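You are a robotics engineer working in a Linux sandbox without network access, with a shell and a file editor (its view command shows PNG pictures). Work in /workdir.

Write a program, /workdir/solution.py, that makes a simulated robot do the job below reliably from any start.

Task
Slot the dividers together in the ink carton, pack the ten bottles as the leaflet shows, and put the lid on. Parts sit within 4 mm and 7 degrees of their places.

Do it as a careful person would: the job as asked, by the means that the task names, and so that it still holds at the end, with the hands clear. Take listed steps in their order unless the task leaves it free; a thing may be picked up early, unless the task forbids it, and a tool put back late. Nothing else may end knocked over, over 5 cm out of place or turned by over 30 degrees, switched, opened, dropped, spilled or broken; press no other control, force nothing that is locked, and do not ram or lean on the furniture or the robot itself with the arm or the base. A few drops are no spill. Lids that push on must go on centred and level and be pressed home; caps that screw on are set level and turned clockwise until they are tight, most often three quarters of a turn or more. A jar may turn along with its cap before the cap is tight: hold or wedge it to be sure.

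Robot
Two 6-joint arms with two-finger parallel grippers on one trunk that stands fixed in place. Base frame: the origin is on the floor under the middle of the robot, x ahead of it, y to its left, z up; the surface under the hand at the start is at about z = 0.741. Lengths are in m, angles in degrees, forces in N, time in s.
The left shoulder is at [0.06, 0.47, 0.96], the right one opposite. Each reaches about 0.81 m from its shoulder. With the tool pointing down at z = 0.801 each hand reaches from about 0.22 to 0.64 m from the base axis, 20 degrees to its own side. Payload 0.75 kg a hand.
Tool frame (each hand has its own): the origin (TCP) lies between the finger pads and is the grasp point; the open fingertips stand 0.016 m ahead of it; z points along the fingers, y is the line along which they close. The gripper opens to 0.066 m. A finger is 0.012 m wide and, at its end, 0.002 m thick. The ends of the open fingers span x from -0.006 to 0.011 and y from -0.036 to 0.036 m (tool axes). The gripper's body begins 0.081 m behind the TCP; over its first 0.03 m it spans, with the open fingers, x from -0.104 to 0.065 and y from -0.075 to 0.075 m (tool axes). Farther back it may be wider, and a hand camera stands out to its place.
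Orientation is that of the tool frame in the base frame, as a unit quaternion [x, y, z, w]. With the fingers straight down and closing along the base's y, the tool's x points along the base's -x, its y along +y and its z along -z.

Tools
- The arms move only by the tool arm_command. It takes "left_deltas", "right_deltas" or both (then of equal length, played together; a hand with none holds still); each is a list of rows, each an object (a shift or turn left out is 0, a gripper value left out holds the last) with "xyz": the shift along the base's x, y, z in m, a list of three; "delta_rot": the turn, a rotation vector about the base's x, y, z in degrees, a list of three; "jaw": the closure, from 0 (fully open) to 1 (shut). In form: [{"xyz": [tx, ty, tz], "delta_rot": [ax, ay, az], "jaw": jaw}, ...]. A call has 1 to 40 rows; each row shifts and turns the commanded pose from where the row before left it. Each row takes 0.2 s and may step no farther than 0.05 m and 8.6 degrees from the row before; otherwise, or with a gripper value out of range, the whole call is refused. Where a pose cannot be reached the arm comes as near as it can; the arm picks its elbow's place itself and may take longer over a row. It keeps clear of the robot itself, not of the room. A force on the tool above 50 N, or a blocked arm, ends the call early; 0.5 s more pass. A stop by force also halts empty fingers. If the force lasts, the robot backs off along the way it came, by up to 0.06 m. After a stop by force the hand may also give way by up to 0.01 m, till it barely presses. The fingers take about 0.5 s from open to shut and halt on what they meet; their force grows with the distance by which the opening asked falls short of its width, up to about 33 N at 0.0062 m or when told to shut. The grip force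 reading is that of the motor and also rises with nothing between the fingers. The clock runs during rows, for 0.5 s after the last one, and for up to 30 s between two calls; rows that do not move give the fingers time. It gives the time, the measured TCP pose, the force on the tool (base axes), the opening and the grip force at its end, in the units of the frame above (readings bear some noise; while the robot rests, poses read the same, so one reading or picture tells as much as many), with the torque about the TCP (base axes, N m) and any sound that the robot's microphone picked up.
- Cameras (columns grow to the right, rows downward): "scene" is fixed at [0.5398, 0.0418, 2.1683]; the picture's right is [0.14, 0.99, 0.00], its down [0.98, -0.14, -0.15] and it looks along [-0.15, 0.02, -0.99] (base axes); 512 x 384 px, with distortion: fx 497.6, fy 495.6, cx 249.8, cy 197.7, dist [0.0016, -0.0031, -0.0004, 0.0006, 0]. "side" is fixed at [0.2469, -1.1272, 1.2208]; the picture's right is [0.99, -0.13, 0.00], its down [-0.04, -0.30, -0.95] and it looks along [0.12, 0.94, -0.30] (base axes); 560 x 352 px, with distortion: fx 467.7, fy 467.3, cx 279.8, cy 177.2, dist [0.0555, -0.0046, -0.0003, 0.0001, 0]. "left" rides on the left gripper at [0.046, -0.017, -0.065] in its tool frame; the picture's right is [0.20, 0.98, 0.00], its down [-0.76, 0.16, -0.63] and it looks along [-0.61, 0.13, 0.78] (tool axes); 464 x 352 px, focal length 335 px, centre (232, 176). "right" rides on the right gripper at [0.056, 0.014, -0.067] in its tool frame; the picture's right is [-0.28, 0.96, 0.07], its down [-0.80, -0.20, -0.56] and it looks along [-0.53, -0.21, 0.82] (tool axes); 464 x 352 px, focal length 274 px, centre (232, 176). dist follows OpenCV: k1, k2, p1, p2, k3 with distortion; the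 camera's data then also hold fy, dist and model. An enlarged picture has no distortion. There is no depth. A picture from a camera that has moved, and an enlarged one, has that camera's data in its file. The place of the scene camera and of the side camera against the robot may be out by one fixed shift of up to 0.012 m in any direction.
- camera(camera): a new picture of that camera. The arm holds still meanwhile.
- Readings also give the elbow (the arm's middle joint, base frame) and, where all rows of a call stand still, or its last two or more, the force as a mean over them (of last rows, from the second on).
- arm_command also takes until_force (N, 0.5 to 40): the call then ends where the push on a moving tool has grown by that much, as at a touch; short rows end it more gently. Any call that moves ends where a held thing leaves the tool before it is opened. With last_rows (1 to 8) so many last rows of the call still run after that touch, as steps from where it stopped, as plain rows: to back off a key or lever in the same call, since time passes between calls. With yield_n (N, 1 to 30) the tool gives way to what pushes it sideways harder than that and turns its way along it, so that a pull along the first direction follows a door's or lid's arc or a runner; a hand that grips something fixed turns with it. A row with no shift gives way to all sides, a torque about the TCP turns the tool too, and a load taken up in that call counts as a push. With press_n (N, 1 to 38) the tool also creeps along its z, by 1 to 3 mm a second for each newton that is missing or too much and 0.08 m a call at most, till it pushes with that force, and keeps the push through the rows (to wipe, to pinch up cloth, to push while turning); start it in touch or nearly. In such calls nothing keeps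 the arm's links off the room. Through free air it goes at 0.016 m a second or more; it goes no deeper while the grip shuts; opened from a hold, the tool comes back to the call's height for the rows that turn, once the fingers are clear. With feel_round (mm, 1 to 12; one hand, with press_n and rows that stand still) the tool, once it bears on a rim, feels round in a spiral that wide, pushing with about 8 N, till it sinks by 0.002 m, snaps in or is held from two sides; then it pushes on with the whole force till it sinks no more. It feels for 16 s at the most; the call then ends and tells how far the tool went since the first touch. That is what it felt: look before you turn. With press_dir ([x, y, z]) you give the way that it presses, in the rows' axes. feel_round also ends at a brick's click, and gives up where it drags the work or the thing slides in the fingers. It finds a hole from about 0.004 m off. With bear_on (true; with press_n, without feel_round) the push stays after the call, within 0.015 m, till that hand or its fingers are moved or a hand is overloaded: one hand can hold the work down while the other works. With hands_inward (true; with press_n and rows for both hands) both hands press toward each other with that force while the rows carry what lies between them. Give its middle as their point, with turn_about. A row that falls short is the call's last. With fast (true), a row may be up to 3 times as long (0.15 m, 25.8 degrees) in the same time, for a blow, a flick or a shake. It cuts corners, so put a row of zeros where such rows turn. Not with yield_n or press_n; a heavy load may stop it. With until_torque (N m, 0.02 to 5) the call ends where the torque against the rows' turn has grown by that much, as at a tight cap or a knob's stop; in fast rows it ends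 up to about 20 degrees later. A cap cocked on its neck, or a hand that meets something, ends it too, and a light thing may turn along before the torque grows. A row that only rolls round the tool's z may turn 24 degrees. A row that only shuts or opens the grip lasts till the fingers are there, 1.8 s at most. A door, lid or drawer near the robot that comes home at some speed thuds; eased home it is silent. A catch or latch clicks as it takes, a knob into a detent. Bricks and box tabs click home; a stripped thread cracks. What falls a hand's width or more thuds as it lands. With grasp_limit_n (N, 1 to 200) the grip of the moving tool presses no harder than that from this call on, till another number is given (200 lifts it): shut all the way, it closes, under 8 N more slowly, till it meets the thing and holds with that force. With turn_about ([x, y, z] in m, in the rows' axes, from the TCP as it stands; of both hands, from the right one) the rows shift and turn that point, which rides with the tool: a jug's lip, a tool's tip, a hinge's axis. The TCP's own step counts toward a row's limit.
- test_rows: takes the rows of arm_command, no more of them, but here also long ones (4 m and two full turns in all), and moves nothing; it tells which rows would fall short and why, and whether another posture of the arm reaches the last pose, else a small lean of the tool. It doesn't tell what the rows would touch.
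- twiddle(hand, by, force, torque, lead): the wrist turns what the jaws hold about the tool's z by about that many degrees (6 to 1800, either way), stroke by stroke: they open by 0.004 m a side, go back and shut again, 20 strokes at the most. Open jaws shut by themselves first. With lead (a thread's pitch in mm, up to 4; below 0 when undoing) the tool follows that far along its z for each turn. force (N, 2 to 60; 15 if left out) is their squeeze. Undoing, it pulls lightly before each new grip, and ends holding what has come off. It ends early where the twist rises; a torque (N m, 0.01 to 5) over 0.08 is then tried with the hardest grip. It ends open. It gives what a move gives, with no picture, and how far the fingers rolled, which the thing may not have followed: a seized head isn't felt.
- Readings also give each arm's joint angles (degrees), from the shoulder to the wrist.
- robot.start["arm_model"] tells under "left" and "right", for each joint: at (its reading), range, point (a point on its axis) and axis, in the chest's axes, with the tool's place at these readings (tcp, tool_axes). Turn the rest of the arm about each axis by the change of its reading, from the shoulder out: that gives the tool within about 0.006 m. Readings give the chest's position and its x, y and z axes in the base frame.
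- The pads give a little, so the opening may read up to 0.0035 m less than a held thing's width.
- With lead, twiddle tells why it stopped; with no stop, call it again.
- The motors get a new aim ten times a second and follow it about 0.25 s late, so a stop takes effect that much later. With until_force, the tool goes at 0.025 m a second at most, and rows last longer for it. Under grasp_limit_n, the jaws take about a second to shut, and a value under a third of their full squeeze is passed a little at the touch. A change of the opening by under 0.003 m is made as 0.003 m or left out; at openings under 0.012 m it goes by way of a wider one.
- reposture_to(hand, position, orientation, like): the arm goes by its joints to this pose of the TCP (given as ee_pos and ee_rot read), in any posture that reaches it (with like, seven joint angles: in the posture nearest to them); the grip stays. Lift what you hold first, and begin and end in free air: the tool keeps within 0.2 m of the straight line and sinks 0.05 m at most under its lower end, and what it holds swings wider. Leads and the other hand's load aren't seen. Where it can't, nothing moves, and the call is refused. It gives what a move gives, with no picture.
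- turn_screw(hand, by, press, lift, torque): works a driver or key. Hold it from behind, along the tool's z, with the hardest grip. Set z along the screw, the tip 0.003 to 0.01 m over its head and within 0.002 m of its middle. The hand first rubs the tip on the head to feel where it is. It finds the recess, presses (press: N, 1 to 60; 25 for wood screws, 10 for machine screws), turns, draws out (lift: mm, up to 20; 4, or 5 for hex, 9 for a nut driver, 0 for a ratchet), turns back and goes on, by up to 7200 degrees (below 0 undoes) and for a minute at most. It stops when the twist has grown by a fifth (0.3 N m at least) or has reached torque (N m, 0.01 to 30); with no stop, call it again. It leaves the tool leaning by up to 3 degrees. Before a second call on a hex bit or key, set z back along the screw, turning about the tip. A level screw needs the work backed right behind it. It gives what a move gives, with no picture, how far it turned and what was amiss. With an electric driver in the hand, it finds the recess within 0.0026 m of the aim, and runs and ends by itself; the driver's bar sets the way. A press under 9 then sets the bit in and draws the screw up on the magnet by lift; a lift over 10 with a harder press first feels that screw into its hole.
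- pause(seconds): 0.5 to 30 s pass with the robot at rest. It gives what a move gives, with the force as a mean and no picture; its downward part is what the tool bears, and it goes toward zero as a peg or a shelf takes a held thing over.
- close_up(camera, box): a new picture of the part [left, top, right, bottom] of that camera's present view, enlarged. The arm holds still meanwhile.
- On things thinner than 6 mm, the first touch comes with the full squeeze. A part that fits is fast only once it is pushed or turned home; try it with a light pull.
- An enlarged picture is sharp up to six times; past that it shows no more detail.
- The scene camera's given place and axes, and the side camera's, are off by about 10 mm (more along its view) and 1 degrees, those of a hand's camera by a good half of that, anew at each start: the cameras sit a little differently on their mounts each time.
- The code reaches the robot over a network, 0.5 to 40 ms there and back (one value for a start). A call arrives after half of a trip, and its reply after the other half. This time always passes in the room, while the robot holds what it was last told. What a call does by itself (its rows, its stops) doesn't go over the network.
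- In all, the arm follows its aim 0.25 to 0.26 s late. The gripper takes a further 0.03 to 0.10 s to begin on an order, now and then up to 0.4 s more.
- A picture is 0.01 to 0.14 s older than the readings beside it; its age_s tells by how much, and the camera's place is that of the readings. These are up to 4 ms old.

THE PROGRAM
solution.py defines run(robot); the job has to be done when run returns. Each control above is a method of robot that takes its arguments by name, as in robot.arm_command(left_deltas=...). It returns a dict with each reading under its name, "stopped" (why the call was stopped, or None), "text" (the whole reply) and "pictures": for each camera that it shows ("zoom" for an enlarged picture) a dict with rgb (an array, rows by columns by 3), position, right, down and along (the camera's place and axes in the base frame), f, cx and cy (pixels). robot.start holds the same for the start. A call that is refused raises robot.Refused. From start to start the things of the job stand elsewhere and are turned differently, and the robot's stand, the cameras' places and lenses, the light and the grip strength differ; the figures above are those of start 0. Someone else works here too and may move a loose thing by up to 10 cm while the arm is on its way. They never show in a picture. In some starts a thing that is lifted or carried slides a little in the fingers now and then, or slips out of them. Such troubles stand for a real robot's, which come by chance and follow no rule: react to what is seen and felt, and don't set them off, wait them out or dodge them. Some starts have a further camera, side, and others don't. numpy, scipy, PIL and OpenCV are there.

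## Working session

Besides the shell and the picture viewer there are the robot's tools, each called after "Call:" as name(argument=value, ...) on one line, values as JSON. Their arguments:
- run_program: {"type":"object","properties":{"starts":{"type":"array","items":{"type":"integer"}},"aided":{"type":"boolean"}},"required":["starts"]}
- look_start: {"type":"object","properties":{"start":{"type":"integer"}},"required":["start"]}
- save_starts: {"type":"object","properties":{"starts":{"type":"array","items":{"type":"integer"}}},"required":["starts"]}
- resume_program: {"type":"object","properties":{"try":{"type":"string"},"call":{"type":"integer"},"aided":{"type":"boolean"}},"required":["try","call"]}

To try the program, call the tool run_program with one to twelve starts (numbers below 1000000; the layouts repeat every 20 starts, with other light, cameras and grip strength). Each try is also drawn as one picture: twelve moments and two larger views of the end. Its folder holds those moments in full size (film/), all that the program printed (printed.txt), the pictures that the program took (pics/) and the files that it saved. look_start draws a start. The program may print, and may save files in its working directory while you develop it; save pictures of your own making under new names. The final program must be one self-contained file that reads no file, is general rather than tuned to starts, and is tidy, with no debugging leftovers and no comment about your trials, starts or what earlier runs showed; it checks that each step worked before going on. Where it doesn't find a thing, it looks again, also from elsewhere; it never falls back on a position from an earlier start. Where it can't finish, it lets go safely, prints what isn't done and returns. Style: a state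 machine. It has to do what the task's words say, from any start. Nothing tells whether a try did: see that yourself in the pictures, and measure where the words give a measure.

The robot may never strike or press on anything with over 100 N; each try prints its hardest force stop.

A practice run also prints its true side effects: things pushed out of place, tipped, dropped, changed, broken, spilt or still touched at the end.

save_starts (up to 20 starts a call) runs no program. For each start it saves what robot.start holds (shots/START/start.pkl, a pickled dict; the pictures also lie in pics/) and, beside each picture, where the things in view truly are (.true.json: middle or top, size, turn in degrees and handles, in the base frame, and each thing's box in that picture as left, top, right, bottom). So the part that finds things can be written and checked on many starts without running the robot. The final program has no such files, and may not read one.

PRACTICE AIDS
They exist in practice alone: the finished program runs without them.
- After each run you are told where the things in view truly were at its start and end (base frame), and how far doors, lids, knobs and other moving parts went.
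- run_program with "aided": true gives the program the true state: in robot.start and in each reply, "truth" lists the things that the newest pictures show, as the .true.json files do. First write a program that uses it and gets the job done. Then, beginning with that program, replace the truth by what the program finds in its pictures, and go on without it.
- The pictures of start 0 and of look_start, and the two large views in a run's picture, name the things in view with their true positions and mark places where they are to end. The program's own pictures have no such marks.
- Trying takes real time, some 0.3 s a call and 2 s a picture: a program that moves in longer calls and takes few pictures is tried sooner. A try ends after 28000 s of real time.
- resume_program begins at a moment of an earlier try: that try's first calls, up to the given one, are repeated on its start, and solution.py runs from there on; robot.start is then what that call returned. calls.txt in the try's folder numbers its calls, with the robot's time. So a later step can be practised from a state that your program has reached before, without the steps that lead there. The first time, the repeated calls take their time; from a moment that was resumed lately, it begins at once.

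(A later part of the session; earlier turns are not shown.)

```bash
cd /workdir; sed -n 278,303p src/50_arm.py; sed -n 1,270p src/70_job.py
```

```text
    def viewpoint(self, place, distance=0.2, tilt=0.0, swerve=0.0, roll=0.0):
        """A pose from which the camera sees a place past the fingers, as near to the wish as may be."""
        farther, tilts, share = grid((0, 0.04, 0.08, 0.14, 0.22), np.arange(-20, 61, 10) * DEG, (1, 0.6, 0.2))
        poses = (shift(*place[:3, 3]) @ turn("z", self.bearing(place)) @ turn("y", -tilts)
                 @ turn("x", swerve * share) @ POINTING_DOWN @ turn("z", roll * share)
                 @ shift(0.36 * (distance + farther) - 0.03, 0, -distance - farther))
        cost = (self.strain(poses) + 8 * farther + 2 * np.abs(tilts - tilt) + 2 * (1 - share)
                + np.where(self.elbow_room(poses, self.world.solids()) > 0.05, 0, np.inf))
        return poses[cost.argmin()] if np.isfinite(cost.min()) else None


class Cameras:
    """Takes pictures, with the robot's own parts marked in them."""

    def __init__(self, robot, world, arms):
        self.robot, self.world, self.arms = robot, world, arms
        self.scene = Frame(world.belief, None, camera_pose(robot.start["pictures"]["scene"]),
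                           spread(12, 12, 20, 1, 1, 1))

    def shot(self, camera, left=0.0, top=0.0, part=1.0):
        """An enlarged part of a camera's view, given in shares of its width and height."""
        height, width = self.robot.start["pictures"][camera]["rgb"].shape[:2]
        box = [round(left * width), round(top * height), round((left + part) * width), round((top + part) * height)]
        return self.robot.close_up(camera=camera, box=box)["pictures"]["zoom"]



# --------------------------------------------------------------------------- the state machine

MOST_SETBACKS, MOST_DETOURS, MOST_TRIES = 8, 12, 9
SEEKING_PLACES = [(x, side * y) for side in (1, -1)
                  for x, y in ((0.5, 0.5), (0.3, 0.35), (0.3, 0.1), (0.55, 0.15), (0.75, 0.2))]
CALIBRATION_VIEWS = np.array([(0.24, 10, 0, 0), (0.16, 0, 0, 80), (0.16, 20, 20, -80), (0.14, 35, -20, 30),
                              (0.12, 10, -15, -130), (0.12, 30, 15, 130), (0.10, 15, 0, 0)]) * [1, DEG, DEG, DEG]
SECOND_VIEWS = np.array([(0.12, 10, 15, 60), (0.14, 20, -15, -60)]) * [1, DEG, DEG, DEG]
SLIPS = np.vstack([shift([0, -0.008, 0.008, 0], 0, [0, 0, 0, 0.008]), turn("y", np.array([-12, 12, -24, 24]) * DEG)])
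SKEW = 17 * DEG

SEATED = spread(1, 1, 1.5, 1, 1, 0.7)
ON_EDGE = spread(1, 2, 0.3, 0.3, 0.3, 1)
TOTTERING = spread(1, 1, 1, 5, 0.5, 0.5)
HOISTED = spread(2, 2, 6, 5, 2, 2)
IN_PLACE = spread(3.8, 3.8, 3.8, 6, 6, 6)


class Job:
    """Each state is a method that does one step, checks it and returns the next state."""

    def __init__(self, robot):
        self.robot, self.world = robot, World()
        left, right = self.arms = [Arm(robot, self.world, side) for side in ("left", "right")]
        left.partner, right.partner = right, left
        self.cameras = Cameras(robot, self.world, self.arms)
        self.planner = Planner(self.world, self.arms)
        self.inks = self.left_end = self.overview = None
        self.calibrated = self.carton_placed = self.rack_placed = False
        self.move = self.origin = self.helper = self.steadying_grip = None
        self.skew = self.tries = self.setbacks = self.detours = 0

    def run(self, state):
        while state:
            try:
                state = state()
            except (Setback, self.robot.Refused) as setback:
                print(f"Setback: {setback}.")
                self.setbacks += 1
                state = self.recover if self.setbacks <= MOST_SETBACKS else self.give_up

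    # What is to be done.

    def steps(self):
        """The leaflet's steps: for each the parts that it takes and their seats in the carton."""
        world, sized = self.world, self.world.sized
        steps = [([world.long_divider], sized(0, 0, [FLOOR]))]
        for slots in (SLOTS[:2], SLOTS[2:]):
            steps.append((world.short_dividers, sized(slots, 0, FLOOR) @ turn("z", np.pi / 2)))
        for column, ink in zip(range(2, -3, -1), np.repeat(self.inks, (2, 1, 2))):
            steps.append((world.bottles_of(ink), sized(self.left_end * column * CELL_PITCH, [-21.8, 21.8], FLOOR)))
        return steps + [([world.lid], sized(0, 0, [FLOOR + BOTTLE_HEIGHT + WALL - LID_SIZE[2]]))]

    def next_step(self):
        """The loose parts and the empty seats of the first step that is not done."""
        for parts, seats in self.steps():
            empty = [seat for seat in seats
                     if not any(part.seat is not None and norm(part.seat - seat) < 0.01 for part in parts)]
            if empty:
                return [part for part in parts if part.seat is None], np.array(empty)
        return [], []

    # Looking.

    def use(self, arm):
        for other in self.arms:
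            if other not in (arm, self.helper):
                other.park()

    def sight(self, arm, thing):
        """Whether a thing is about where it is thought to be; if need be, it is looked at from other sides."""
        world, holder = self.world, self.world.holder_of(thing)
        second_looks = (self.cameras.close_look(arm, raised(thing.pose, 0.05), *view) for view in SECOND_VIEWS)
        for picture in filter(None, itertools.chain([self.cameras.from_hand(arm)], second_looks)):
            if world.measure_with_contents(picture, holder)[thing]:
                return holder is not world.rack or world.slide_along(picture, thing)
        return False

    def survey(self):
        """Checks from above that the things on the table are still there, and looks for the others."""
        world = self.world
        self.use(None)
        self.overview = picture = self.cameras.overview()
        for thing in world.riders(world.table):
            if thing is not world.leaflet and world.measure(picture, thing, NUDGED, SHOVED) == 0:
                world.lose(thing)
        world.search(picture)
        self.inks = self.inks or world.read_leaflet(picture)
        return self.seek if self.calibrated else self.calibrate

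    def calibrate(self):
        """Each hand looks at the things near it from many sides, which shows up its errors."""
        world = self.world
        for arm in self.arms:
            self.use(arm)
            things = [thing for thing in [world.carton, world.rack, world.lid] + world.bottles if thing.found]
            things.sort(key=lambda thing: norm((thing.pose - SHOULDERS[arm.side])[:2, 3]) - thing.shape.extent)
            near, learnt = [thing for thing in things if self.planner.nearest_arm(thing) is arm] or things[:2], 0
            for thing, view in zip(itertools.cycle(near), np.tile(CALIBRATION_VIEWS, (2, 1))):
                picture = self.cameras.close_look(arm, raised(thing.pose, 0.05), *view, with_fingers=learnt < 2)
                learnt += bool(picture and world.learn_camera(picture))
                if learnt == len(CALIBRATION_VIEWS):
                    break
            if learnt < 3:
                raise Setback(f"the {arm.side} camera does not show what the scene camera shows")
        world.trace_table(self.overview)
        self.calibrated = True
        return self.seek

    def seek(self):
        """Looks with the hands' cameras for whatever the scene camera has not shown."""
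        world = self.world

        def missing():
            return [thing for thing in world.things if not thing.found and thing is not world.rack]

        for x, y in SEEKING_PLACES if world.last_loss is None else [world.last_loss] + SEEKING_PLACES:
            if missing() or not self.inks:
                arm = self.arms[int(y < 0)]
                self.use(arm)
                picture = self.cameras.close_look(arm, world.table.pose @ shift(x, y, 0.03), 0.25, 100 * (x - 0.2) * DEG)
                if picture:
                    world.search(picture)
                    self.inks = self.inks or world.read_leaflet(picture)
        if missing() or not self.inks:
            raise Setback(f"not found: {', '.join(thing.name for thing in missing()) or 'the order of the inks'}")
        return self.carry if self.is_holding() else self.choose

    # Choosing the next move.

    def choose(self):
        world, planner = self.world, self.planner
        self.dismiss_helper()
        self.move, self.tries, planner.variety = None, 0, max(self.setbacks - 1, 0)
        if self.detours > MOST_DETOURS:
            return self.give_up
        if not self.carton_placed:
            return self.choose_work_place
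        if world.long_divider.seat is None:
            self.left_end = np.sign(world.carton.pose[:2, 0] @ [0.3, 1])
        parts, seats = self.next_step()
        if not len(seats):
            return self.finish
        if not parts:
            raise Setback("the bottles on the table are not those of the leaflet")
        if parts == world.short_dividers:
            return self.choose_first_short
        moves = [move for part in parts if (move := planner.best_move(part, world.carton.frame, seats))]
        self.move = min(moves, key=lambda move: move.cost) if moves else planner.detour(parts, world.carton.pose @ seats)
        if not self.move:
            raise Setback(f"no {parts[0].name} is within reach")
        return self.inspect

    def choose_work_place(self):
        """Before it is packed, the carton is put where both hands can work in it."""
        world, planner = self.world, self.planner
        place, in_the_way = planner.work_place()
        if not in_the_way and np.allclose(place, world.carton.local):
            self.carton_placed = True
            return self.choose
        self.move = (planner.move_aside(in_the_way[0], reserved=place) if in_the_way
                     else planner.best_move(world.carton, world.table, place[None])
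                     or planner.detour([world.carton], place[None]))
        if not self.move:
            raise Setback("the carton cannot be brought within reach")
        return self.inspect

    def choose_first_short(self):
        """Until a short divider crosses it, the slightest jolt topples the long one; so both hands work."""
        plans = []
        for part, seat in itertools.product(*self.next_step()):
            move = self.planner.best_move(part, self.world.carton.frame, seat[None])
            if move:
                cost, grip = self.planner.steadying(move)
                plans.append((move.cost + min(cost, 100), move, grip))
        if not plans:
            raise Setback("no short divider is within reach")
        cost, self.move, self.steadying_grip = min(plans, key=lambda plan: plan[0])
        return self.steady if cost < 100 else self.inspect

    def steady(self):
        """The other hand sets its fingers close on both sides of the long divider."""
        divider, helper = self.world.long_divider, self.move.arm.partner
        self.use(helper)
        helper.travel(divider.pose @ self.steadying_grip @ shift(z=-APPROACH), gap=FULL_GAP, rest=1)
        if not self.sight(helper, divider):
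            self.world.lose(divider)
            raise Setback("the long divider is not where it was")
        self.helper = helper
        helper.reach(self.planner.stance(divider) @ self.steadying_grip, 0.028)
        helper.set_gap(0.007)
        return self.inspect

    def dismiss_helper(self):
        helper, self.helper = self.helper, None
        if helper:
            helper.set_gap(0.024)
            helper.withdraw()

    # Taking a thing up.

    def grasp_pose(self):
        return self.planner.stance(self.move.thing) @ self.move.symmetry @ self.move.grip

    def inspect(self):
        """Looks at the thing from just before the grasp, as it may have been moved."""
        arm, thing, planned = self.move.arm, self.move.thing, self.grasp_pose()
        self.use(arm)
        arm.travel(planned @ shift(z=-APPROACH), gap=FULL_GAP, rest=1)
        if not self.sight(arm, thing):
            self.world.lose(thing)
            raise Setback(f"the {thing.name} is not where it was")
        if norm((self.grasp_pose() - planned)[:3, 3]) > 0.01:
            self.detours += 1
            return self.choose
        return self.pull_rack if self.world.holder_of(thing) is self.world.rack and not self.rack_placed else self.grasp

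    def pull_rack(self):
        """A rack that stands right by the robot's body is drawn out a little, by the divider in it."""
        move, arm, rack, pull = self.move, self.move.arm, self.world.rack, self.planner.rack_pull()
        self.rack_placed = True
        if not pull.any():
            return self.grasp
        arm.reach(self.grasp_pose(), move.handling.opening)
        arm.set_gap(0.006)
        start, play = arm.pose, 0.005 * unit(pull)
        arm.go(shift(*pull + play) @ arm.intent, pace=0.006)
        arm.go(shift(*-play) @ arm.intent, pace=0.003)
        rack.put(self.world.table, shift(*step_between(start, arm.pose)[:2]) @ rack.local, SPOTTED)
        arm.set_gap(move.handling.opening)
        arm.withdraw()
        return self.choose

    def grasp(self):
        move, goal = self.move, self.grasp_pose()
        lean = (move.thing.pose @ move.symmetry @ move.grip - goal)[:3, 3]
        move.arm.reach(shift(*lean) @ goal, move.handling.opening)
        if norm(lean) > 1.5 * MM:
            move.arm.settle(goal, tolerance=1 * MM, tries=3)
        self.origin = (self.world.holder_of(move.thing), goal @ inv(move.grip))
        self.grip()
        return self.take_up

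    def grip(self):
        """Shuts the fingers; the thing then rides with the hand, squared up between the pads."""
        move = self.move
        move.arm.set_gap(0, move.handling.force)
        move.thing.put(move.arm.tool, inv(move.grip), move.handling.play, move.grip)
        self.feel_load()

    def take_up(self):
        """Lifts the thing. A divider that sticks in its slot would take the rack along."""
        arm, rack, (holder, origin) = self.move.arm, self.world.rack, self.origin
        arm.go(raised(arm.intent, 0.022), pace=0.008, touching=True)
        self.feel_load()
        if holder is rack:
            self.world.measure(self.cameras.from_hand(arm), rack, NUDGED, HOISTED)
            if (inv(rack.pose) @ origin)[2, 3] < (RACK_FLOOR - 7) * MM:
                arm.go(origin @ self.move.grip, pace=0.005, touching=True)
                self.let_go()
                self.world.lose(rack)
                raise Setback("the rack came up with the divider")
        arm.go(raised(origin @ self.move.grip, CARRYING_HEIGHT))
        return self.carry

    def is_holding(self):
        move = self.move
        return (move is not None and move.thing.frame.parent is move.arm.tool
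```

```bash
cd /workdir; sed -n 270,520p src/70_job.py
```

```text
        return (move is not None and move.thing.frame.parent is move.arm.tool
                and move.handling.width / 4 < move.arm.gap < move.handling.width + 3 * MM)

    def feel_load(self):
        if not self.is_holding():
            raise Setback(f"the {self.move.thing.name} is not in the fingers")

    def look_at_load(self):
        """Finds out how the thing sits in the fingers, as it may have slid or swung between them."""
        move = self.move
        self.feel_load()
        picture = self.cameras.from_hand(move.arm)
        if self.world.measure_afresh(picture, move.thing, move.arm.tool, SLIPS @ inv(move.grip), 0.08,
                                     move.handling.play, move.grip) == 0:
            raise Setback(f"the {move.thing.name} does not sit in the fingers as it should")
        return picture

    # Putting a thing in its place.

    def target(self):
        """Where the held thing is to go; a seat moves with the dividers that border it."""
        move, offset = self.move, np.zeros(3)
        top = (move.place @ self.world.sized(z=CARD_HEIGHT))[:, 3]
        for divider in self.world.dividers:
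            frame = divider.frame
            if divider.seat is not None and frame.parent is move.base and abs(inv(frame.nominal)[1] @ top) < 0.03:
                offset += frame.nominal[:3, 1] * ((inv(frame.nominal) - inv(frame.local))[1] @ top) / 2
        return move.base.pose @ shift(*offset * (move.thing is not self.world.lid)) @ move.place @ turn("z", self.skew)

    def place_pose(self, lift=0.0):
        """The tool pose that has the held thing so far above its place."""
        return raised(self.target() @ inv(self.move.thing.local), lift)

    def lift(self):
        return self.move.thing.pose[2, 3] - self.target()[2, 3]

    def entry(self):
        """The lift at which the held thing meets the carton's rim."""
        if self.move.seat is None:
            return 0.0
        return CARTON_SIZE[2] * MM * self.world.scale - self.move.seat[2, 3]

    def is_in_place(self, tolerance):
        miss = to_step(inv(self.move.base.pose @ self.move.place) @ self.move.thing.pose)
        return np.all(np.abs(miss * [1, 1, 1, 1, 1, self.move.thing not in self.world.bottles]) < tolerance)

    def look_at_carton(self, picture):
        if self.move.seat is not None and self.world.measure_with_contents(picture, self.world.carton)[self.world.carton] == 0:
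            raise Setback("the carton is not where it was")

    def watch(self):
        """The other hand's camera sees the load and the carton in one picture."""
        watcher = self.move.arm.partner
        picture = (self.cameras.from_hand(watcher) if self.helper
                   else self.cameras.close_look(watcher, raised(self.target(), self.entry()), 0.17, 50 * DEG))
        if picture:
            self.look_at_carton(picture)
            self.world.measure(picture, self.move.thing, SEATED)

    def centre(self, tries):
        self.move.arm.settle(self.place_pose(), self.move.thing.local[:3, 3], tries=tries)

    def carry(self):
        """The long divider is brought in askew, which leaves its ends much more room at the rim."""
        arm, height, self.skew = self.move.arm, CARRYING_HEIGHT - self.move.place[2, 3], 0.0
        self.feel_load()
        if self.move.thing is self.world.long_divider:
            self.skew = min((-SKEW, SKEW), key=lambda skew: arm.strain(
                raised(self.target() @ turn("z", skew) @ self.move.grip, height)))
        arm.travel(self.place_pose(height), room=0.008)
        return self.align

    def align(self):
        move = self.move
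        self.look_at_load()
        move.arm.go(self.place_pose(self.entry() + 0.034), pace=0.01)
        if move.thing is self.world.lid:
            self.watch()
        move.arm.go(self.place_pose(self.entry() + 0.017), pace=0.007, rest=1)
        picture = self.look_at_load()
        if move.thing is not self.world.lid:
            self.look_at_carton(picture)
        if move.seat is not None and (move.thing is self.world.lid or self.tries > 1):
            self.watch()
            self.use(move.arm)
        move.arm.go(self.place_pose(self.entry() + 0.005), pace=0.005)
        if move.seat is not None:
            self.centre(1 if self.skew else 6)
        return self.lower

    def lower(self):
        """Goes down in short steps, steering back over the place. Where it gains nothing, it wiggles."""
        move, entry = self.move, self.entry()
        is_long = move.thing is self.world.long_divider
        aim, trim, stuck = self.lift(), np.zeros(2), False
        while self.lift() > (entry - 0.02 if self.skew else 2.5 * MM if stuck or is_long else 1.2 * MM):
            before = self.lift()
            at_rim = before > entry - 0.008
            if stuck and before - aim > (0.009 if at_rim else 0.011 + 0.002 * min(self.tries, 5)):
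                return self.back_off if at_rim or self.tries % 3 == 2 else self.ease
            aim = min(aim - 0.002, max(before - (0.006 if at_rim or stuck else 0.011), 0.0005))
            goal = move.arm.swayed(self.place_pose(aim), trim)
            if stuck and move.seat is not None and before - aim > 0.006:
                move.arm.wiggle(goal)
            else:
                move.arm.go(goal, pace=0.003 if at_rim else 0.005, touching=True)
            self.feel_load()
            trim = np.clip(trim + 0.4 * (self.target() - move.thing.pose)[:2, 3], -2.5 * MM, 2.5 * MM)
            stuck = before - self.lift() < 0.3 * (before - aim)
        return self.straighten if self.skew else self.stand_up if is_long else self.release

    def straighten(self):
        """Turned straight inside the carton, the long divider brings the two into line by its ends."""
        for self.skew in (0.5 * self.skew, 0.0):
            self.move.arm.go(self.place_pose(self.lift()), touching=True, rest=1)
            self.look_at_carton(self.look_at_load())
        self.centre(3)
        return self.lower

    def count_try(self):
        self.tries += 1
        if self.tries > MOST_TRIES:
            raise Setback(f"the {self.move.thing.name} does not go in")

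    def ease(self):
        """Parts that have wedged one another come free when the push is taken off."""
        self.count_try()
        wedged = self.lift()
        for rise in (0.006, 0.012, 0.018):
            if self.lift() < wedged + 0.003:
                self.move.arm.go(self.place_pose(wedged + rise), pace=0.005, touching=True, rest=1)
        self.world.measure_with_contents(self.look_at_load(), self.world.carton)
        return self.lower

    def back_off(self):
        self.move.arm.go(self.place_pose(self.entry() + 0.045), pace=0.01)
        self.count_try()
        return self.carry

    def stand_up(self):
        """The long divider stands on its edge only if it is let go without any load on it.

        The fingers stay close on both sides until it is seen to stand.
        """
        move, world = self.move, self.world
        arm, divider = move.arm, move.thing
        arm.set_gap(0, force=1, rest=3)
        arm.set_gap(0.014, force=1, rest=6)
        divider.put(move.base, inv(move.base.pose) @ raised(divider.pose, -self.lift()), TOTTERING)
        if (world.measure_with_contents(self.cameras.from_hand(arm), world.carton)[divider]
                and self.is_in_place(spread(6, 1.5 + 0.2 * self.tries, 2, 2.5, 1, 0.8 + 0.1 * self.tries))):
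            return self.release
        self.grip()
        arm.go(self.place_pose(0.025), pace=0.01, touching=True, rest=1)
        self.count_try()
        self.look_at_load()
        arm.go(self.place_pose(0.014), pace=0.005)
        self.centre(3)
        return self.lower

    def release(self):
        move = self.move
        arm, thing = move.arm, move.thing
        if thing is self.world.lid and self.is_holding():
            arm.go(self.place_pose(-0.012), pace=0.004, touching=True)
            if self.lift() < -0.006:
                raise Setback("there is nothing under the lid")
            arm.go(self.place_pose(), pace=0.004, touching=True)
        arm.set_gap(move.handling.opening)
        if move.seat is None:
            anchor = self.world.bottle_side if thing.is_lying else IDENTITY
            thing.put(move.base, on_ground(thing.pose @ anchor) @ inv(anchor), 2 * NUDGED + KNOWN, anchor)
        else:
            thing.put(move.base, move.place, ON_EDGE if thing is self.world.long_divider else SEATED)
        arm.withdraw()
        return self.verify

    def verify(self):
        move = self.move
        if not self.sight(move.arm, move.thing):
            self.world.lose(move.thing)
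            raise Setback(f"the {move.thing.name} is not where it was put")
        if move.seat is None:
            self.detours += 1
            self.carton_placed |= move.thing is self.world.carton
        elif self.is_in_place(IN_PLACE):
            move.thing.seat, self.setbacks, self.detours = move.seat, 0, 0
        else:
            raise Setback(f"the {move.thing.name} does not sit right")
        return self.choose

    # After a setback, and at the end.

    def let_go(self):
        self.move.arm.set_gap(self.move.handling.opening)
        self.world.lose(self.move.thing)
        self.move.arm.withdraw()

    def put_back(self):
        """Returns the held thing to where it was taken from."""
        if self.is_holding():
            arm, goal = self.move.arm, self.origin[1] @ inv(self.move.thing.local)
            arm.rise()
            arm.travel(raised(goal, CARRYING_HEIGHT), room=0.008)
            arm.go(raised(goal, 0.04), pace=0.01)
            arm.go(raised(goal, 0.02), pace=0.007)
            arm.settle(goal, self.move.thing.local[:3, 3])
            arm.wiggle(goal)
            self.let_go()
        return self.recover

    def recover(self):
        """Gets the working hand clear, so that everything can be looked at again."""
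        move = self.move
        if self.is_holding():
            move.arm.rise()
            return self.put_back if self.setbacks % 3 == 0 or self.tries > MOST_TRIES else self.survey
        if move and move.thing.frame.parent is move.arm.tool:
            if self.is_in_place(spread(5, 5, 70, 10, 10, 10)):
                return self.release
            self.world.lose(move.thing)
        if move:
            move.arm.set_gap(max(move.arm.gap, move.handling.opening))
            move.arm.rise()
        self.dismiss_helper()
        return self.survey

    def give_up(self):
        """Puts down what is in the hand and takes the hands away, as far as each of that can be done."""
        for step in [self.put_back, self.dismiss_helper, *(step for arm in self.arms for step in (arm.rise, arm.park))]:
            try:
                step()
            except (Setback, self.robot.Refused) as setback:
                print(f"Setback: {setback}.")
        return self.report

    def finish(self):
        self.use(None)
        return self.report

    def report(self):
        world = self.world
        left = [part.name for part in world.dividers + world.bottles + [world.lid] if part.seat is None]
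        print(f"Not done, not in place: {', '.join(left)}." if left else "The carton is packed and its lid is on.")


def run(robot):
    job = Job(robot)
    job.run(job.survey)
```

```bash
cd /workdir; ls dev; cat dev/harness.py dev/launch.sh dev/lg.py dev/sum.py; ls runs | tr '\n' ' '; df -h . | tail -1
```

```text
__pycache__
al.py
arm1.py
build.py
ck.py
dbg.py
e1.py
e2.py
ed.py
exp_aided1.py
harness.py
held_data.py
j2.py
j3.py
j4.py
j5.py
jdata.py
kin0.py
launch.sh
lg.py
main.py
moved.py
rr.py
show.py
sum.py
surveys.py
t2.py
t3.py
t_cal.py
t_cal2.py
t_detect.py
t_dims.py
t_f0.py
t_f1.py
t_f2.py
t_held2.py
t_ik.py
t_keep.py
t_rack.py
t_sag.py
t_slide.py
t_sv.py
tr.py
import os; os.environ['OMP_NUM_THREADS']=os.environ['OPENBLAS_NUM_THREADS']='1'
import sys,re,glob,pickle,time,traceback; sys.path[:0]=['/workdir/dev','/workdir']
from dbg import *
np.set_printoptions(precision=1,suppress=True,linewidth=200,floatmode='fixed')
U=spread(1,1,1,1,1,1)
class Done(BaseException): pass
Handling.__new__.__defaults__=(BETWEEN_PADS,)
class Rec:
    def __init__(s,robot): s.r=robot; s.start=robot.start; s.Refused=robot.Refused; s.f=open('replies.pkl','wb'); pickle.dump(robot.start,s.f); s.n=0; s.t=0; s.truth=[]; s.last={}
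    def __getattr__(s,name):
        def call(**kw):
            r=getattr(s.r,name)(**kw); pickle.dump((name,kw,r),s.f); s.f.flush(); s.n+=1; s.t=r.get('time',s.t); s.truth=r.get('truth',[])
            if 'time' in r: s.last=r
            return r
        return call
class Replay:
    class Refused(Exception): pass
    def __init__(s,d,upto=1e9): s.f=open(d+'/replies.pkl','rb'); s.start=pickle.load(s.f); s.n=0; s.t=0; s.truth=[]; s.upto=upto; s.last={}
    def __getattr__(s,name):
        def call(**kw):
            try: n,k,r=pickle.load(s.f)
            except EOFError: raise Done
            if n!=name or s.n>=s.upto or k.get('camera')!=kw.get('camera'): raise Done
            s.n+=1; s.t=r.get('time',s.t); s.truth=r.get('truth',[])
            if 'time' in r: s.last=r
            return r
        return call
def shapes():
    d={k:v for k,v in vars(main).items() if isinstance(v,Shape)}; d.update(BOTTLES); d.update({'f'+k:v for k,v in FALLEN_BOTTLES.items()}); return d
def save(job,R,state,out):
    os.makedirs(out+'/ck',exist_ok=True); f=out+'/ck/%03d_%.1f_%s.pkl'%(R.n,R.t,state)
    if glob.glob(out+'/ck/%03d_*'%R.n): return
    names={id(v):k for k,v in shapes().items()}
    class Pk(pickle.Pickler):
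        def persistent_id(s,o): return 'robot' if o is R else names.get(id(o)) or ('none' if isinstance(o,Picture) and job.calibrated else None)
    with open(f,'wb') as h: pickle.dump((R.n,state,[R.last.get(s+'_ee_pos') for s in('left','right')],vars(R).get('origin')),h); Pk(h).dump(job)
def load(f,R):
    S=shapes()
    class Un(pickle.Unpickler):
        def persistent_load(s,p): return R if p=='robot' else S.get(p)
    h=open(f,'rb'); R.n,state,_,origin=pickle.load(h); R.origin=origin or os.path.abspath(os.path.dirname(f)+'/..')
    R.last=R.start; R.t=R.start['time']; R.start=pickle.load(open(R.origin+'/replies.pkl','rb')); job=Un(h).load(); fresh=Job(R)
    for a,b in [(job,fresh),(job.world,fresh.world),(job.cameras,fresh.cameras),(job.planner,fresh.planner),*zip(job.arms,fresh.arms),*zip(job.world.things,fresh.world.things)]:
        for k,v in vars(b).items(): vars(a).setdefault(k,v)
    return job,state
def find_ck(start):
    for f in sorted(glob.glob('/workdir/runs/*/ck/*.pkl'),key=lambda f:(abs(float(os.path.basename(f).split('_')[1])-start['time']),f))[:60]:
        pos=pickle.load(open(f,'rb'))[2]
        if pos[0] is not None and norm(np.subtract(pos,[start[s+'_ee_pos'] for s in('left','right')]))<.002: return f
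    raise RuntimeError('no checkpoint')
def go(R,out='.',show=(),hook=None,ck=None,keep=None):
    first=None
    if R.start.get('time',0)>0 and not ck: ck=find_ck(R.start); print('resumed',ck)
    if ck: job,first=load(ck,R)
    else: job=Job(R)
    log=open(out+'/log.txt','w'); w=job.world; P=lambda *a: print(re.sub(r'(?<=\S) +',' ',' '.join(map(str,a))).replace('[ ','[').replace('-0.0','0').replace('.0 ',' ').replace('.0]',']'),file=log,flush=True); pend=[]
    os.makedirs(out+'/ov',exist_ok=True)
    def flush():
        for n,p,bad in pend:
            if bad or n in show: cv2.imwrite(out+'/ov/%03d.png'%n,overlay(w,p,k=2 if p.rgb.shape[1]<700 else 1))
        pend.clear()
    def wrap(cls,name,after=None,before=None):
        if not hasattr(cls,name): return
        f=getattr(cls,name)
        def g(s,*a,**k):
            b=before(s,*a,**k) if before else None; r=f(s,*a,**k)
            if after: after(s,r,b,*a,**k)
            return r
        g.__name__=name; setattr(cls,name,g)
    def rel(t):
        m=job.move; T=m.base.pose@m.place; e=step_between(T,t.pose); C=m.base.pose[:3,:3].T; s='est %s'%(np.r_[C@e[:3],C@e[3:]]/U)
        c=[u for u in R.truth if 'carton' in u['name']]; us=[u for u in R.truth if u['name'].split()[-1]==t.name.split()[-1]]
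        if c and us and m.seat is not None:
            h=us[0]['size'][2]/2; u=min(us,key=lambda u:norm(u['centre']-(t.pose@shift(z=h))[:3,3]-(c[0]['centre']-(w.carton.pose@shift(z=.031))[:3,3])))
            s+=' true-est %s tilt %s'%((C@(np.subtract(u['centre'],c[0]['centre'])-((t.pose@w.sized(z=(BOTTLE_HEIGHT if 'bottle' in t.name else CARD_HEIGHT)/2))-w.carton.pose@w.sized(z=CARTON_SIZE[2]/2))[:3,3]))*1000,u['tilt'])
        return s
    for name,f in list(vars(Job).items()):
        if name in 'choose_work_place take_up straighten ease put_back pull_rack steady choose_first_short stand_up survey seek calibrate choose inspect grasp carry align lower back_off release verify recover finish press give_up read_leaflet look_closer place_carton final_check set_down'.split():
            def aft(s,r,b,name=name):
                flush(); m=s.move; x=''
                if name.startswith('choose') and m and r in(s.inspect,s.steady): x='%s %s cost %.1f at %s -> %s %s q %s'%(m.arm.side,m.thing.name,m.cost,m.thing.pose[:2,3]*1000,'seat' if m.seat is not None else 'table',np.r_[m.place[:2,3]*1000,yaw_of(m.place)/DEG],m.arm.joints.reading_for(m.base.pose@m.place@m.grip)/DEG)+' tilt %.0f'%(180-tilt_of(m.grip)/DEG)
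                if name in ('straighten','stand_up','align','lower','verify','press'): x=rel(m.thing)
                if name=='survey': x='missing %s %s'%([t.name for t in w.things if not t.found],s.inks)
                if name=='calibrate': x='L %.1f '%(w.scale*220)+' '.join(str(w.belief.mean[A.joints.span]/DEG) for A in s.arms)
                P('%d t%.0f %s>%s %s'%(R.n,R.t,name.upper(),getattr(r,'__name__',r),x))
            wrap(Job,name,aft,lambda s,name=name: keep and save(s,R,name,keep))
    wrap(Cameras,'develop',lambda s,r,b,*a,**k: pend.append([R.n,r,False]))
    last=[None]
    wrap(World,'match',lambda s,r,b,*a,**k: last.__setitem__(0,r))
    def meas(s,r,b,p,t,*a,**k):
        m=last[0]
        if m:
            J=s.relation(p,t); P('    see',R.n,t.name,'q%.2f n%d'%(r or m.quality,m.count),to_step(inv(b)@inv(p.frame.pose)@t.pose)/U,'sd',np.sqrt(np.abs(np.diag(J@s.belief.cov@J.T)))[:6]/U,'' if r else 'FAIL')
            if not r and pend: pend[-1][2]=True
    for nm in ('measure','measure_afresh'): wrap(World,nm,meas,lambda s,p,t,*a,**k: inv(p.frame.pose)@t.pose)
    wrap(World,'learn_camera',lambda s,r,b,*a: P('  learnt',R.n,r))
    wrap(World,'align',lambda s,r,b,*a: P('  attempt',R.n))
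    wrap(Arm,'drive',lambda s,r,b,*a,**k: P('      mv',R.n,s.side[0],s.pose[:3,3]*1000,'off',step_between(s.intent,s.pose)/U,'lead',(s.wish+s.sag+s.heading*slack(s.wish)-s.joints.reading)/DEG,''.join('-0+'[int(h)+1] for h in s.heading),'gap %.1f'%(s.gap*1000),'F',np.array(R.last[s.side+'_force'])),lambda *a,**k: flush())
    main.print=lambda *a: (P('PRINT',R.n,*a),print(R.n,*a))
    if hook: hook(job,P)
    try: job.run(*([getattr(job,first)] if first else [job.survey]))
    except Done: pass
    except Exception: P(traceback.format_exc()); print(traceback.format_exc()[-600:])
    flush(); return job
try: from hooks import hook
except ImportError: hook=None
def run(robot):
    R=Rec(robot); t=time.process_time(); job=go(R,keep='.',hook=hook); w=job.world
    print('packed',sum(t.seat is not None for t in w.things),'cpu %.0f'%(time.process_time()-t))
    for cam in ('side','scene'):
        if cam in robot.start['pictures']:
            c=robot.start['pictures'][cam]; d=raised(w.carton.pose,.05)[:3,3]-c['position']; z=d@c['along']; H,W=c['rgb'].shape[:2]
            u=c['cx']+c['f']*(d@c['right'])/z; v=c['cy']+c['f']*(d@c['down'])/z; k=.17*c['f']/z
            robot.close_up(camera=cam,box=[max(0,int(u-k)),max(0,int(v-k*.7)),min(W,int(u+k)),min(H,int(v+k*.7))])
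if __name__=='__main__':
    os.makedirs('/tmp/rp',exist_ok=True); show=[int(x) for x in sys.argv[2:]]
    go(Replay(sys.argv[1],max(show) if show else 1e9),'/tmp/rp',show,keep=sys.argv[1] if os.environ.get('KEEP') else None)
#!/bin/bash
cd /workdir && python3 dev/build.py && mkdir -p frozen && rm -f frozen/*.py && cp dev/main.py dev/harness.py dev/dbg.py frozen/ && { [ -f dev/hooks.py ] && cp dev/hooks.py frozen/; true; }
sed -i "s#/workdir/dev#/workdir/frozen#g" frozen/*.py
echo "import sys; sys.path.insert(0,'/workdir/frozen'); from harness import run" > solution.py
python3 dev/harness.py runs/024_start204 70 2>&1 | tail -5; grep -E "^[0-9]+ t" /tmp/rp/log.txt | tail -1 | cut -c1-80
import sys,glob,re
d=glob.glob('/workdir/runs/'+sys.argv[1]+'*')[0]; a,b=int(sys.argv[2]),int(sys.argv[3]); skip=sys.argv[4] if len(sys.argv)>4 else None
for l in open(d+'/log.txt'):
    m=re.search(r'\d+',l)
    if m and a<=int(m[0])<=b and not (skip and re.search(skip,l)): print(re.sub(r' lead \[.*?\]','',l.strip())[:170])
import glob,sys,re,collections
for d in sorted(sum([glob.glob('/workdir/runs/'+a+'*') for a in sys.argv[1:] if a!='-f'],[])):
    L=open(d+'/log.txt').read().split('\n'); out=[]
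    for l in L:
        m=re.match(r'(\d+) t\d+ CHOOSE\w*>(inspect|steady) (\w)\w+ (\w+).* cost (\S+) .*-> (\w+)',l)
        if m: out.append('%s:%s.%s%s%s'%(m[1],m[3],m[4][:4],'~' if m[6]=='table' else '','(alone)' if 'FIRST_SHORT>insp' in l else ''))
        elif out:
            for k,c in (('BACK_OFF','B'),('STAND_UP>lower','S'),('Setback','!'),(' EASE>','E'),('PUT_BACK','P'),('INSPECT>choose','M')):
                if k in l: out[-1]+=c
    print('==',d.split('/')[-1],[l for l in L if l[:1].isdigit()][-1][:26],' '.join(o for o in out if re.search(r'[~BS!EPM(]',o))[:420]); F=collections.defaultdict(list)
    for l in L:
        if 'FAIL' in l and int(l.split()[1])>45: F[' '.join(l.split(' q')[0].split()[2:])].append(int(l.split()[1]))
    if '-f' in sys.argv: print('  fails',{k:v[:6]+([len(v)*-1] if len(v)>6 else []) for k,v in F.items()})
002_start0 003_start13 004_start0 005_start0 005_start3 006_start0 006_start113 006_start22 006_start47 007_start22 007_start47 008_start47 009_start47 010_start100 010_start101 010_start102 010_start103 010_start105 010_start108 010_start109 010_start111 010_start114 010_start116 010_start117 010_start119 011_start47 012_start101 012_start114 012_start126 012_start47 013_start101 014_start101 015_start101 016_start101 017_start101 018_start101 019_start102 019_start113 020_start102 020_start103 020_start113 021_start113 022_start113 023_start200 023_start204 023_start205 023_start206 023_start207 023_start208 023_start209 023_start210 023_start211 023_start212 023_start213 023_start214 024_start204 024_start206 025_start204 026_start204 027_start204 028_start204 030_start300 030_start301 030_start302 030_start303 030_start305 030_start308 030_start309 030_start311 030_start314 030_start315 030_start316 030_start317 /dev/vda        252G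  8.5G   73G  11% /
```

```bash
cd /workdir/dev; export OMP_NUM_THREADS=1; python3 moved.py 030_start302 | head -20; python3 lg.py 030_start302 26 52 'mv' | cut -c1-130 | head -150
```

```text
030_start302 [(328, 'short divider', [288, -26, 775], [289, -22, 789]), (335, 'ink carton', [305, 63, 816], [298, 58, 795])]
attempt 27
see 27 long divider q0.80 n618 [-0.1 0.3 0.2 0 0 0] sd [0.1 0.2 0.3 0.1 0.1 0.1]
see 27 rack q0.96 n36 [-0.2 0 0 0 0 0] sd [0.1 0.2 0.3 0.1 0.1 0.1]
see 27 short divider q0.86 n97 [0 -0.1 0 -0.1 0 0] sd [0.2 0.1 0.3 0.1 0.2 0.1]
see 27 short divider q0.93 n168 [0 0 0 0 0 0] sd [0.2 0.2 0.3 0.2 0.2 0.1]
see 27 short divider q0.92 n210 [-0.2 -0.1 0.1 0 0 0] sd [0.1 0.2 0.3 0.2 0.2 0.1]
see 27 lid q0.70 n417 [0 0 -0.1 0 0 0] sd [0.3 0.2 0.2 0.1 0.1 0.1]
learnt 27 True
see 30 fingers q0.86 n200 [7.2 -3.5 -2.6 0.3 0.5 0.8] sd [0.1 0.2 0.3 0.4 0.3 0.2]
attempt 30
see 30 black bottle q0.96 n128 [1.2 -5.8 -5 -0.7 1.1 0.8] sd [0.5 0.5 1.5 0.4 0.4 30]
see 30 red bottle q0.90 n208 [-2.3 5.4 0.9 0.3 0 1.3] sd [0.4 0.3 0.5 0.2 0.2 30]
learnt 30 True
see 32 fingers q0.85 n200 [0 0.1 0.1 0.2 -0.1 0.1] sd [0.1 0.1 0.2 0.3 0.2 0.2]
attempt 32
see 32 blue bottle q0.93 n194 [0.6 -2.1 0.2 0 0.2 -0.1] sd [0.2 0.2 0.7 0.2 0.2 30]
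see 32 red bottle q0.88 n98 [0.1 0 0 0 0 0] sd [0.2 0.1 0.4 0.1 0.1 30]
see 32 black bottle q0.86 n68 [-0.2 0 0.4 -0.1 0 0] sd [0.2 0.2 0.4 0.1 0.1 30]
see 32 red bottle q0.91 n208 [0.1 0 0.1 0 0 0] sd [0.3 0.2 0.3 0.1 0.1 30]
learnt 32 True
attempt 34
see 34 blue bottle q0.37 n207 [0 0 0 0 0 0] sd [1.6 1.2 0.8 0.3 0.3 30] FAIL
see 34 carton q0.56 n309 [0.5 6.6 -0.5 0.7 0.2 0.5] sd [0.5 0.4 0.6 0.2 0.1 0.1]
see 34 black bottle q0.32 n122 [0 0 0 0 0 0] sd [0.3 0.5 0.5 0.2 0.2 30] FAIL
see 34 blue bottle q0.31 n207 [0 0 0 0 0 0] sd [0.3 0.5 0.6 0.2 0.2 30] FAIL
see 34 blue bottle q0.29 n85 [0 0 0 0 0 0] sd [0.4 0.6 0.8 0.2 0.2 30] FAIL
attempt 34
see 34 carton q0.56 n311 [0.5 6.6 -0.4 0.7 0.2 0.5] sd [0.5 0.4 0.6 0.2 0.1 0.1]
see 34 blue bottle q0.29 n85 [0 0 0 0 0 0] sd [0.4 0.6 0.8 0.2 0.2 30] FAIL
see 34 blue bottle q0.31 n207 [0 0 0 0 0 0] sd [0.3 0.5 0.6 0.2 0.2 30] FAIL
see 34 black bottle q0.32 n122 [0 0 0 0 0 0] sd [0.3 0.5 0.5 0.2 0.2 30] FAIL
see 34 blue bottle q0.28 n206 [0 0 0 0 0 0] sd [0.3 0.4 0.4 0.2 0.2 30] FAIL
attempt 34
see 34 black bottle q0.72 n127 [-0.3 0.6 0.5 0.1 0 0] sd [0.2 0.5 0.4 0.1 0.1 30]
see 34 carton q0.21 n288 [0 0 0 0 0 0] sd [0.5 0.3 0.4 0.2 0.1 0.1] FAIL
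see 34 blue bottle q0.33 n207 [0 0 0 0 0 0] sd [0.3 0.4 0.4 0.1 0.1 30] FAIL
see 34 blue bottle q0.36 n207 [0 0 0 0 0 0] sd [0.2 0.5 0.4 0.1 0.1 30] FAIL
see 34 blue bottle q0.55 n70 [0.3 0.1 -0.9 -0.2 -0.1 0.1] sd [0.2 0.5 0.4 0.1 0.1 30]
attempt 34
see 34 blue bottle q0.63 n207 [2.8 -1.4 -2.2 -0.3 -0.4 -0.3] sd [0.3 0.5 0.3 0.1 0.1 30]
see 34 blue bottle q0.55 n77 [-0.7 0.1 -0.8 -0.2 0.1 0] sd [0.3 0.5 0.4 0.1 0.1 30]
see 34 black bottle q0.37 n140 [0 0 0 0 0 0] sd [0.2 0.5 0.3 0.1 0.1 30] FAIL
see 34 carton q0.18 n282 [0 0 0 0 0 0] sd [0.5 0.3 0.5 0.1 0.1 0.1] FAIL
see 34 blue bottle q0.38 n207 [0 0 0 0 0 0] sd [0.4 0.4 0.4 0.1 0.1 30] FAIL
attempt 34
see 34 carton q0.55 n306 [1 6 0.5 0.7 0 0.4] sd [0.5 0.4 0.6 0.2 0.1 0.1]
see 34 blue bottle q0.29 n207 [0 0 0 0 0 0] sd [0.3 0.4 0.4 0.2 0.2 30] FAIL
see 34 blue bottle q0.33 n207 [0 0 0 0 0 0] sd [0.3 0.5 0.6 0.2 0.2 30] FAIL
see 34 black bottle q0.30 n122 [0 0 0 0 0 0] sd [0.3 0.5 0.5 0.2 0.2 30] FAIL
see 34 blue bottle q0.41 n69 [0 0 0 0 0 0] sd [0.5 0.6 0.8 0.2 0.2 30] FAIL
attempt 34
see 34 black bottle q0.72 n127 [-0.3 0.6 0.5 0.1 0 0] sd [0.2 0.5 0.4 0.1 0.1 30]
see 34 blue bottle q0.35 n207 [0 0 0 0 0 0] sd [0.2 0.5 0.4 0.1 0.1 30] FAIL
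see 34 carton q0.21 n288 [0 0 0 0 0 0] sd [0.5 0.3 0.4 0.2 0.1 0.1] FAIL
see 34 blue bottle q0.33 n207 [0 0 0 0 0 0] sd [0.3 0.4 0.4 0.1 0.1 30] FAIL
see 34 blue bottle q0.56 n70 [0.3 0.1 -0.9 -0.2 -0.1 0.1] sd [0.2 0.5 0.4 0.1 0.1 30]
attempt 34
see 34 blue bottle q0.63 n207 [2.8 -1.4 -2.2 -0.3 -0.4 -0.3] sd [0.3 0.5 0.3 0.1 0.1 30]
see 34 blue bottle q0.38 n207 [0 0 0 0 0 0] sd [0.4 0.4 0.4 0.1 0.1 30] FAIL
see 34 carton q0.20 n278 [0 0 0 0 0 0] sd [0.6 0.4 0.6 0.1 0.1 0.1] FAIL
see 34 black bottle q0.37 n142 [0 0 0 0 0 0] sd [0.3 0.5 0.4 0.1 0.1 30] FAIL
see 34 blue bottle q0.55 n77 [-0.7 0.1 -0.8 -0.2 0.1 0] sd [0.3 0.5 0.4 0.1 0.1 30]
attempt 34
see 34 black bottle q0.72 n127 [-0.3 0.6 0.5 0.1 0 0] sd [0.2 0.5 0.4 0.1 0.1 30]
see 34 carton q0.21 n288 [0 0 0 0 0 0] sd [0.5 0.3 0.4 0.2 0.1 0.1] FAIL
see 34 blue bottle q0.55 n70 [0.3 0.1 -0.9 -0.2 -0.1 0.1] sd [0.2 0.5 0.4 0.1 0.1 30]
see 34 blue bottle q0.33 n207 [0 0 0 0 0 0] sd [0.3 0.4 0.4 0.1 0.1 30] FAIL
see 34 blue bottle q0.37 n207 [0 0 0 0 0 0] sd [0.2 0.5 0.3 0.1 0.1 30] FAIL
learnt 34 False
attempt 36
see 36 blue bottle q0.31 n161 [0 0 0 0 0 0] sd [1.1 1 0.7 0.3 0.2 30] FAIL
see 36 red bottle q0.54 n206 [0.2 -0.9 -0.9 -0.1 0 0] sd [0.4 0.2 0.3 0.2 0.1 30]
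see 36 red bottle q0.54 n161 [0 0.7 -0.9 0.2 0.2 0.1] sd [0.4 0.2 0.3 0.1 0.1 30]
see 36 carton q0.13 n156 [0 0 0 0 0 0] sd [0.4 0.6 0.6 0.1 0.1 0.1] FAIL
see 36 red bottle q0.74 n75 [1.4 1.5 -2.3 0.5 0.2 0.4] sd [0.4 0.2 0.3 0.1 0.1 30]
see 36 red bottle q0.35 n206 [0 0 0 0 0 0] sd [0.6 0.2 0.5 0.1 0.1 30] FAIL
attempt 36
see 36 red bottle q0.59 n161 [-1.3 0.2 -1.7 0.1 0.3 0.2] sd [0.5 0.2 0.3 0.2 0.1 30]
see 36 red bottle q0.51 n206 [1.3 -0.3 -0.2 0.1 0.1 0.1] sd [0.4 0.2 0.3 0.1 0.1 30]
see 36 blue bottle q0.27 n159 [0 0 0 0 0 0] sd [0.4 0.3 0.4 0.1 0.1 30] FAIL
see 36 red bottle q0.40 n207 [0 0 0 0 0 0] sd [0.6 0.4 0.5 0.1 0.1 30] FAIL
see 36 carton q0.13 n156 [0 0 0 0 0 0] sd [0.4 0.7 0.6 0.1 0.1 0.1] FAIL
see 36 red bottle q0.74 n75 [1.4 1.3 -1.7 0.4 0.2 0.5] sd [0.5 0.2 0.3 0.1 0.1 30]
attempt 36
see 36 red bottle q0.54 n206 [0.1 -0.8 -0.9 -0.1 0 0] sd [0.4 0.2 0.3 0.2 0.1 30]
see 36 red bottle q0.54 n161 [-0.1 0.7 -0.9 0.2 0.2 0.1] sd [0.4 0.2 0.3 0.1 0.1 30]
see 36 red bottle q0.40 n207 [0 0 0 0 0 0] sd [0.6 0.4 0.5 0.1 0.1 30] FAIL
see 36 red bottle q0.74 n75 [1.4 1.5 -2.3 0.5 0.2 0.4] sd [0.4 0.2 0.3 0.1 0.1 30]
see 36 carton q0.15 n152 [0 0 0 0 0 0] sd [0.4 0.6 0.5 0.1 0.1 0.1] FAIL
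see 36 blue bottle q0.26 n159 [0 0 0 0 0 0] sd [0.3 0.2 0.4 0.1 0.1 30] FAIL
attempt 36
see 36 red bottle q0.54 n206 [0.1 -0.8 -0.9 -0.1 0 0] sd [0.4 0.2 0.3 0.2 0.1 30]
see 36 blue bottle q0.26 n159 [0 0 0 0 0 0] sd [0.5 0.3 0.5 0.2 0.1 30] FAIL
see 36 red bottle q0.55 n161 [-0.1 0.7 -0.9 0.2 0.2 0.1] sd [0.4 0.2 0.3 0.1 0.1 30]
see 36 carton q0.13 n156 [0 0 0 0 0 0] sd [0.4 0.6 0.6 0.1 0.1 0.1] FAIL
see 36 red bottle q0.74 n75 [1.4 1.5 -2.3 0.5 0.2 0.4] sd [0.4 0.2 0.3 0.1 0.1 30]
see 36 red bottle q0.35 n206 [0 0 0 0 0 0] sd [0.6 0.2 0.5 0.1 0.1 30] FAIL
attempt 36
see 36 red bottle q0.59 n163 [0.6 0.3 0.6 0.2 -0.1 -0.1] sd [0.5 0.2 0.3 0.2 0.1 30]
see 36 red bottle q0.44 n207 [0 0 0 0 0 0] sd [0.7 0.4 0.5 0.2 0.1 30] FAIL
see 36 red bottle q0.46 n206 [0.2 -0.6 -0.5 -0.1 0 0.2] sd [0.4 0.2 0.3 0.1 0.1 30]
see 36 blue bottle q0.24 n160 [0 0 0 0 0 0] sd [0.4 0.3 0.4 0.1 0.1 30] FAIL
see 36 red bottle q0.54 n67 [1.4 1.1 -1.4 0.3 0.1 0.4] sd [0.5 0.2 0.4 0.1 0.1 30]
see 36 carton q0.14 n152 [0 0 0 0 0 0] sd [0.4 0.6 0.6 0.1 0.1 0.1] FAIL
attempt 36
see 36 blue bottle q0.29 n160 [0 0 0 0 0 0] sd [1.1 1 0.7 0.3 0.2 30] FAIL
see 36 red bottle q0.73 n76 [-1.3 3.1 -2.8 0.4 0.4 0.5] sd [0.7 0.3 0.5 0.2 0.1 30]
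see 36 red bottle q0.51 n207 [2.6 -1.7 -0.6 0.4 0 0.1] sd [0.4 0.1 0.3 0.1 0.1 30]
see 36 red bottle q0.34 n206 [0 0 0 0 0 0] sd [0.6 0.3 0.5 0.1 0.1 30] FAIL
see 36 carton q0.15 n150 [0 0 0 0 0 0] sd [0.4 0.6 0.6 0.1 0.1 0.1] FAIL
see 36 red bottle q0.60 n160 [0 -0.2 -0.2 0 0.1 0.1] sd [0.4 0.1 0.3 0.1 0.1 30]
attempt 36
see 36 carton q0.36 n151 [0 0 0 0 0 0] sd [1.1 2 1.8 0.2 0.3 0.2] FAIL
see 36 red bottle q0.57 n207 [1.9 -2.6 -0.6 -0.2 -0.1 -0.3] sd [0.5 0.3 0.3 0.2 0.1 30]
see 36 red bottle q0.20 n59 [0 0 0 0 0 0] sd [0.7 0.3 0.8 0.2 0.1 30] FAIL
see 36 red bottle q0.53 n206 [-0.8 1 -0.4 0.1 0 -0.3] sd [0.4 0.2 0.3 0.1 0.1 30]
see 36 blue bottle q0.28 n159 [0 0 0 0 0 0] sd [0.4 0.3 0.5 0.1 0.1 30] FAIL
see 36 red bottle q0.40 n163 [0 0 0 0 0 0] sd [0.5 0.2 0.4 0.1 0.1 30] FAIL
attempt 36
see 36 red bottle q0.57 n207 [2 -2.6 -0.6 -0.2 -0.1 -0.3] sd [0.5 0.3 0.3 0.2 0.1 30]
see 36 red bottle q0.20 n59 [0 0 0 0 0 0] sd [0.7 0.3 0.8 0.2 0.1 30] FAIL
see 36 red bottle q0.51 n161 [0.3 1.5 0 0 0.1 -0.2] sd [0.5 0.2 0.3 0.1 0.1 30]
see 36 carton q0.14 n162 [0 0 0 0 0 0] sd [0.4 0.4 0.5 0.1 0.1 0.1] FAIL
see 36 red bottle q0.48 n206 [0.2 -0.2 -0.2 0 0 0.1] sd [0.4 0.2 0.3 0.1 0.1 30]
see 36 blue bottle q0.28 n160 [0 0 0 0 0 0] sd [0.4 0.2 0.4 0.1 0.1 30] FAIL
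learnt 36 False
attempt 38
see 38 red bottle q0.30 n128 [0 0 0 0 0 0] sd [1.1 1.1 1 0.3 0.3 30] FAIL
see 38 red bottle q0.87 n206 [4.3 3.8 0.4 -0.4 -0.2 -0.6] sd [0.2 0.3 0.4 0.2 0.2 30]
see 38 blue bottle q0.91 n208 [0.5 0.1 -1.1 0.1 -0.2 0.4] sd [0.2 0.2 0.2 0.1 0.1 30]
see 38 red bottle q0.89 n179 [-0.1 0.2 0.2 0.1 0 0] sd [0.2 0.2 0.3 0.1 0.1 30]
see 38 blue bottle q0.88 n46 [-0.3 0 0.3 0.1 0.1 0.2] sd [0.2 0.2 0.3 0.1 0.1 30]
attempt 38
see 38 blue bottle q0.26 n208 [0 0 0 0 0 0] sd [1.1 1.2 0.6 0.3 0.3 30] FAIL
see 38 red bottle q0.87 n206 [4.3 3.8 0.4 -0.4 -0.2 -0.6] sd [0.2 0.3 0.4 0.2 0.2 30]
see 38 blue bottle q0.92 n45 [-0.1 -0.2 0.1 0 0 0.1] sd [0.3 0.3 0.3 0.2 0.1 30]
see 38 red bottle q0.88 n128 [0.1 0.9 -0.9 0 0.1 0.2] sd [0.1 0.2 0.4 0.1 0.1 30]
see 38 red bottle q0.89 n178 [0.1 0 0 0 0 0] sd [0.2 0.2 0.2 0.1 0.1 30]
attempt 38
see 38 red bottle q0.87 n206 [4.3 3.8 0.4 -0.4 -0.2 -0.6] sd [0.2 0.3 0.4 0.2 0.2 30]
see 38 red bottle q0.88 n128 [0.3 0.8 -0.8 0 0 0.3] sd [0.2 0.2 0.4 0.1 0.1 30]
see 38 blue bottle q0.91 n208 [0.3 -0.1 -0.5 0.1 -0.1 0.2] sd [0.2 0.2 0.2 0.1 0.1 30]
see 38 blue bottle q0.89 n46 [-0.3 0.2 0.5 0.1 0.1 0.1] sd [0.2 0.2 0.3 0.1 0.1 30]
see 38 red bottle q0.89 n178 [0.1 0 0 0 0 0] sd [0.2 0.2 0.2 0.1 0.1 30]
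learnt 38 True
attempt 41
see 41 red bottle q0.84 n184 [1.4 -1.8 -0.4 -0.3 -0.2 -0.1] sd [0.1 0.1 0.4 0.1 0.1 30]
see 41 red bottle q0.77 n194 [0.5 -0.1 -0.8 -0.1 -0.1 -0.7] sd [0.1 0.1 0.3 0.1 0.1 30]
see 41 red bottle q0.88 n153 [-0.1 -0.2 0.3 0 0 0.2] sd [0.1 0.1 0.2 0.1 0.1 30]
learnt 41 True
```

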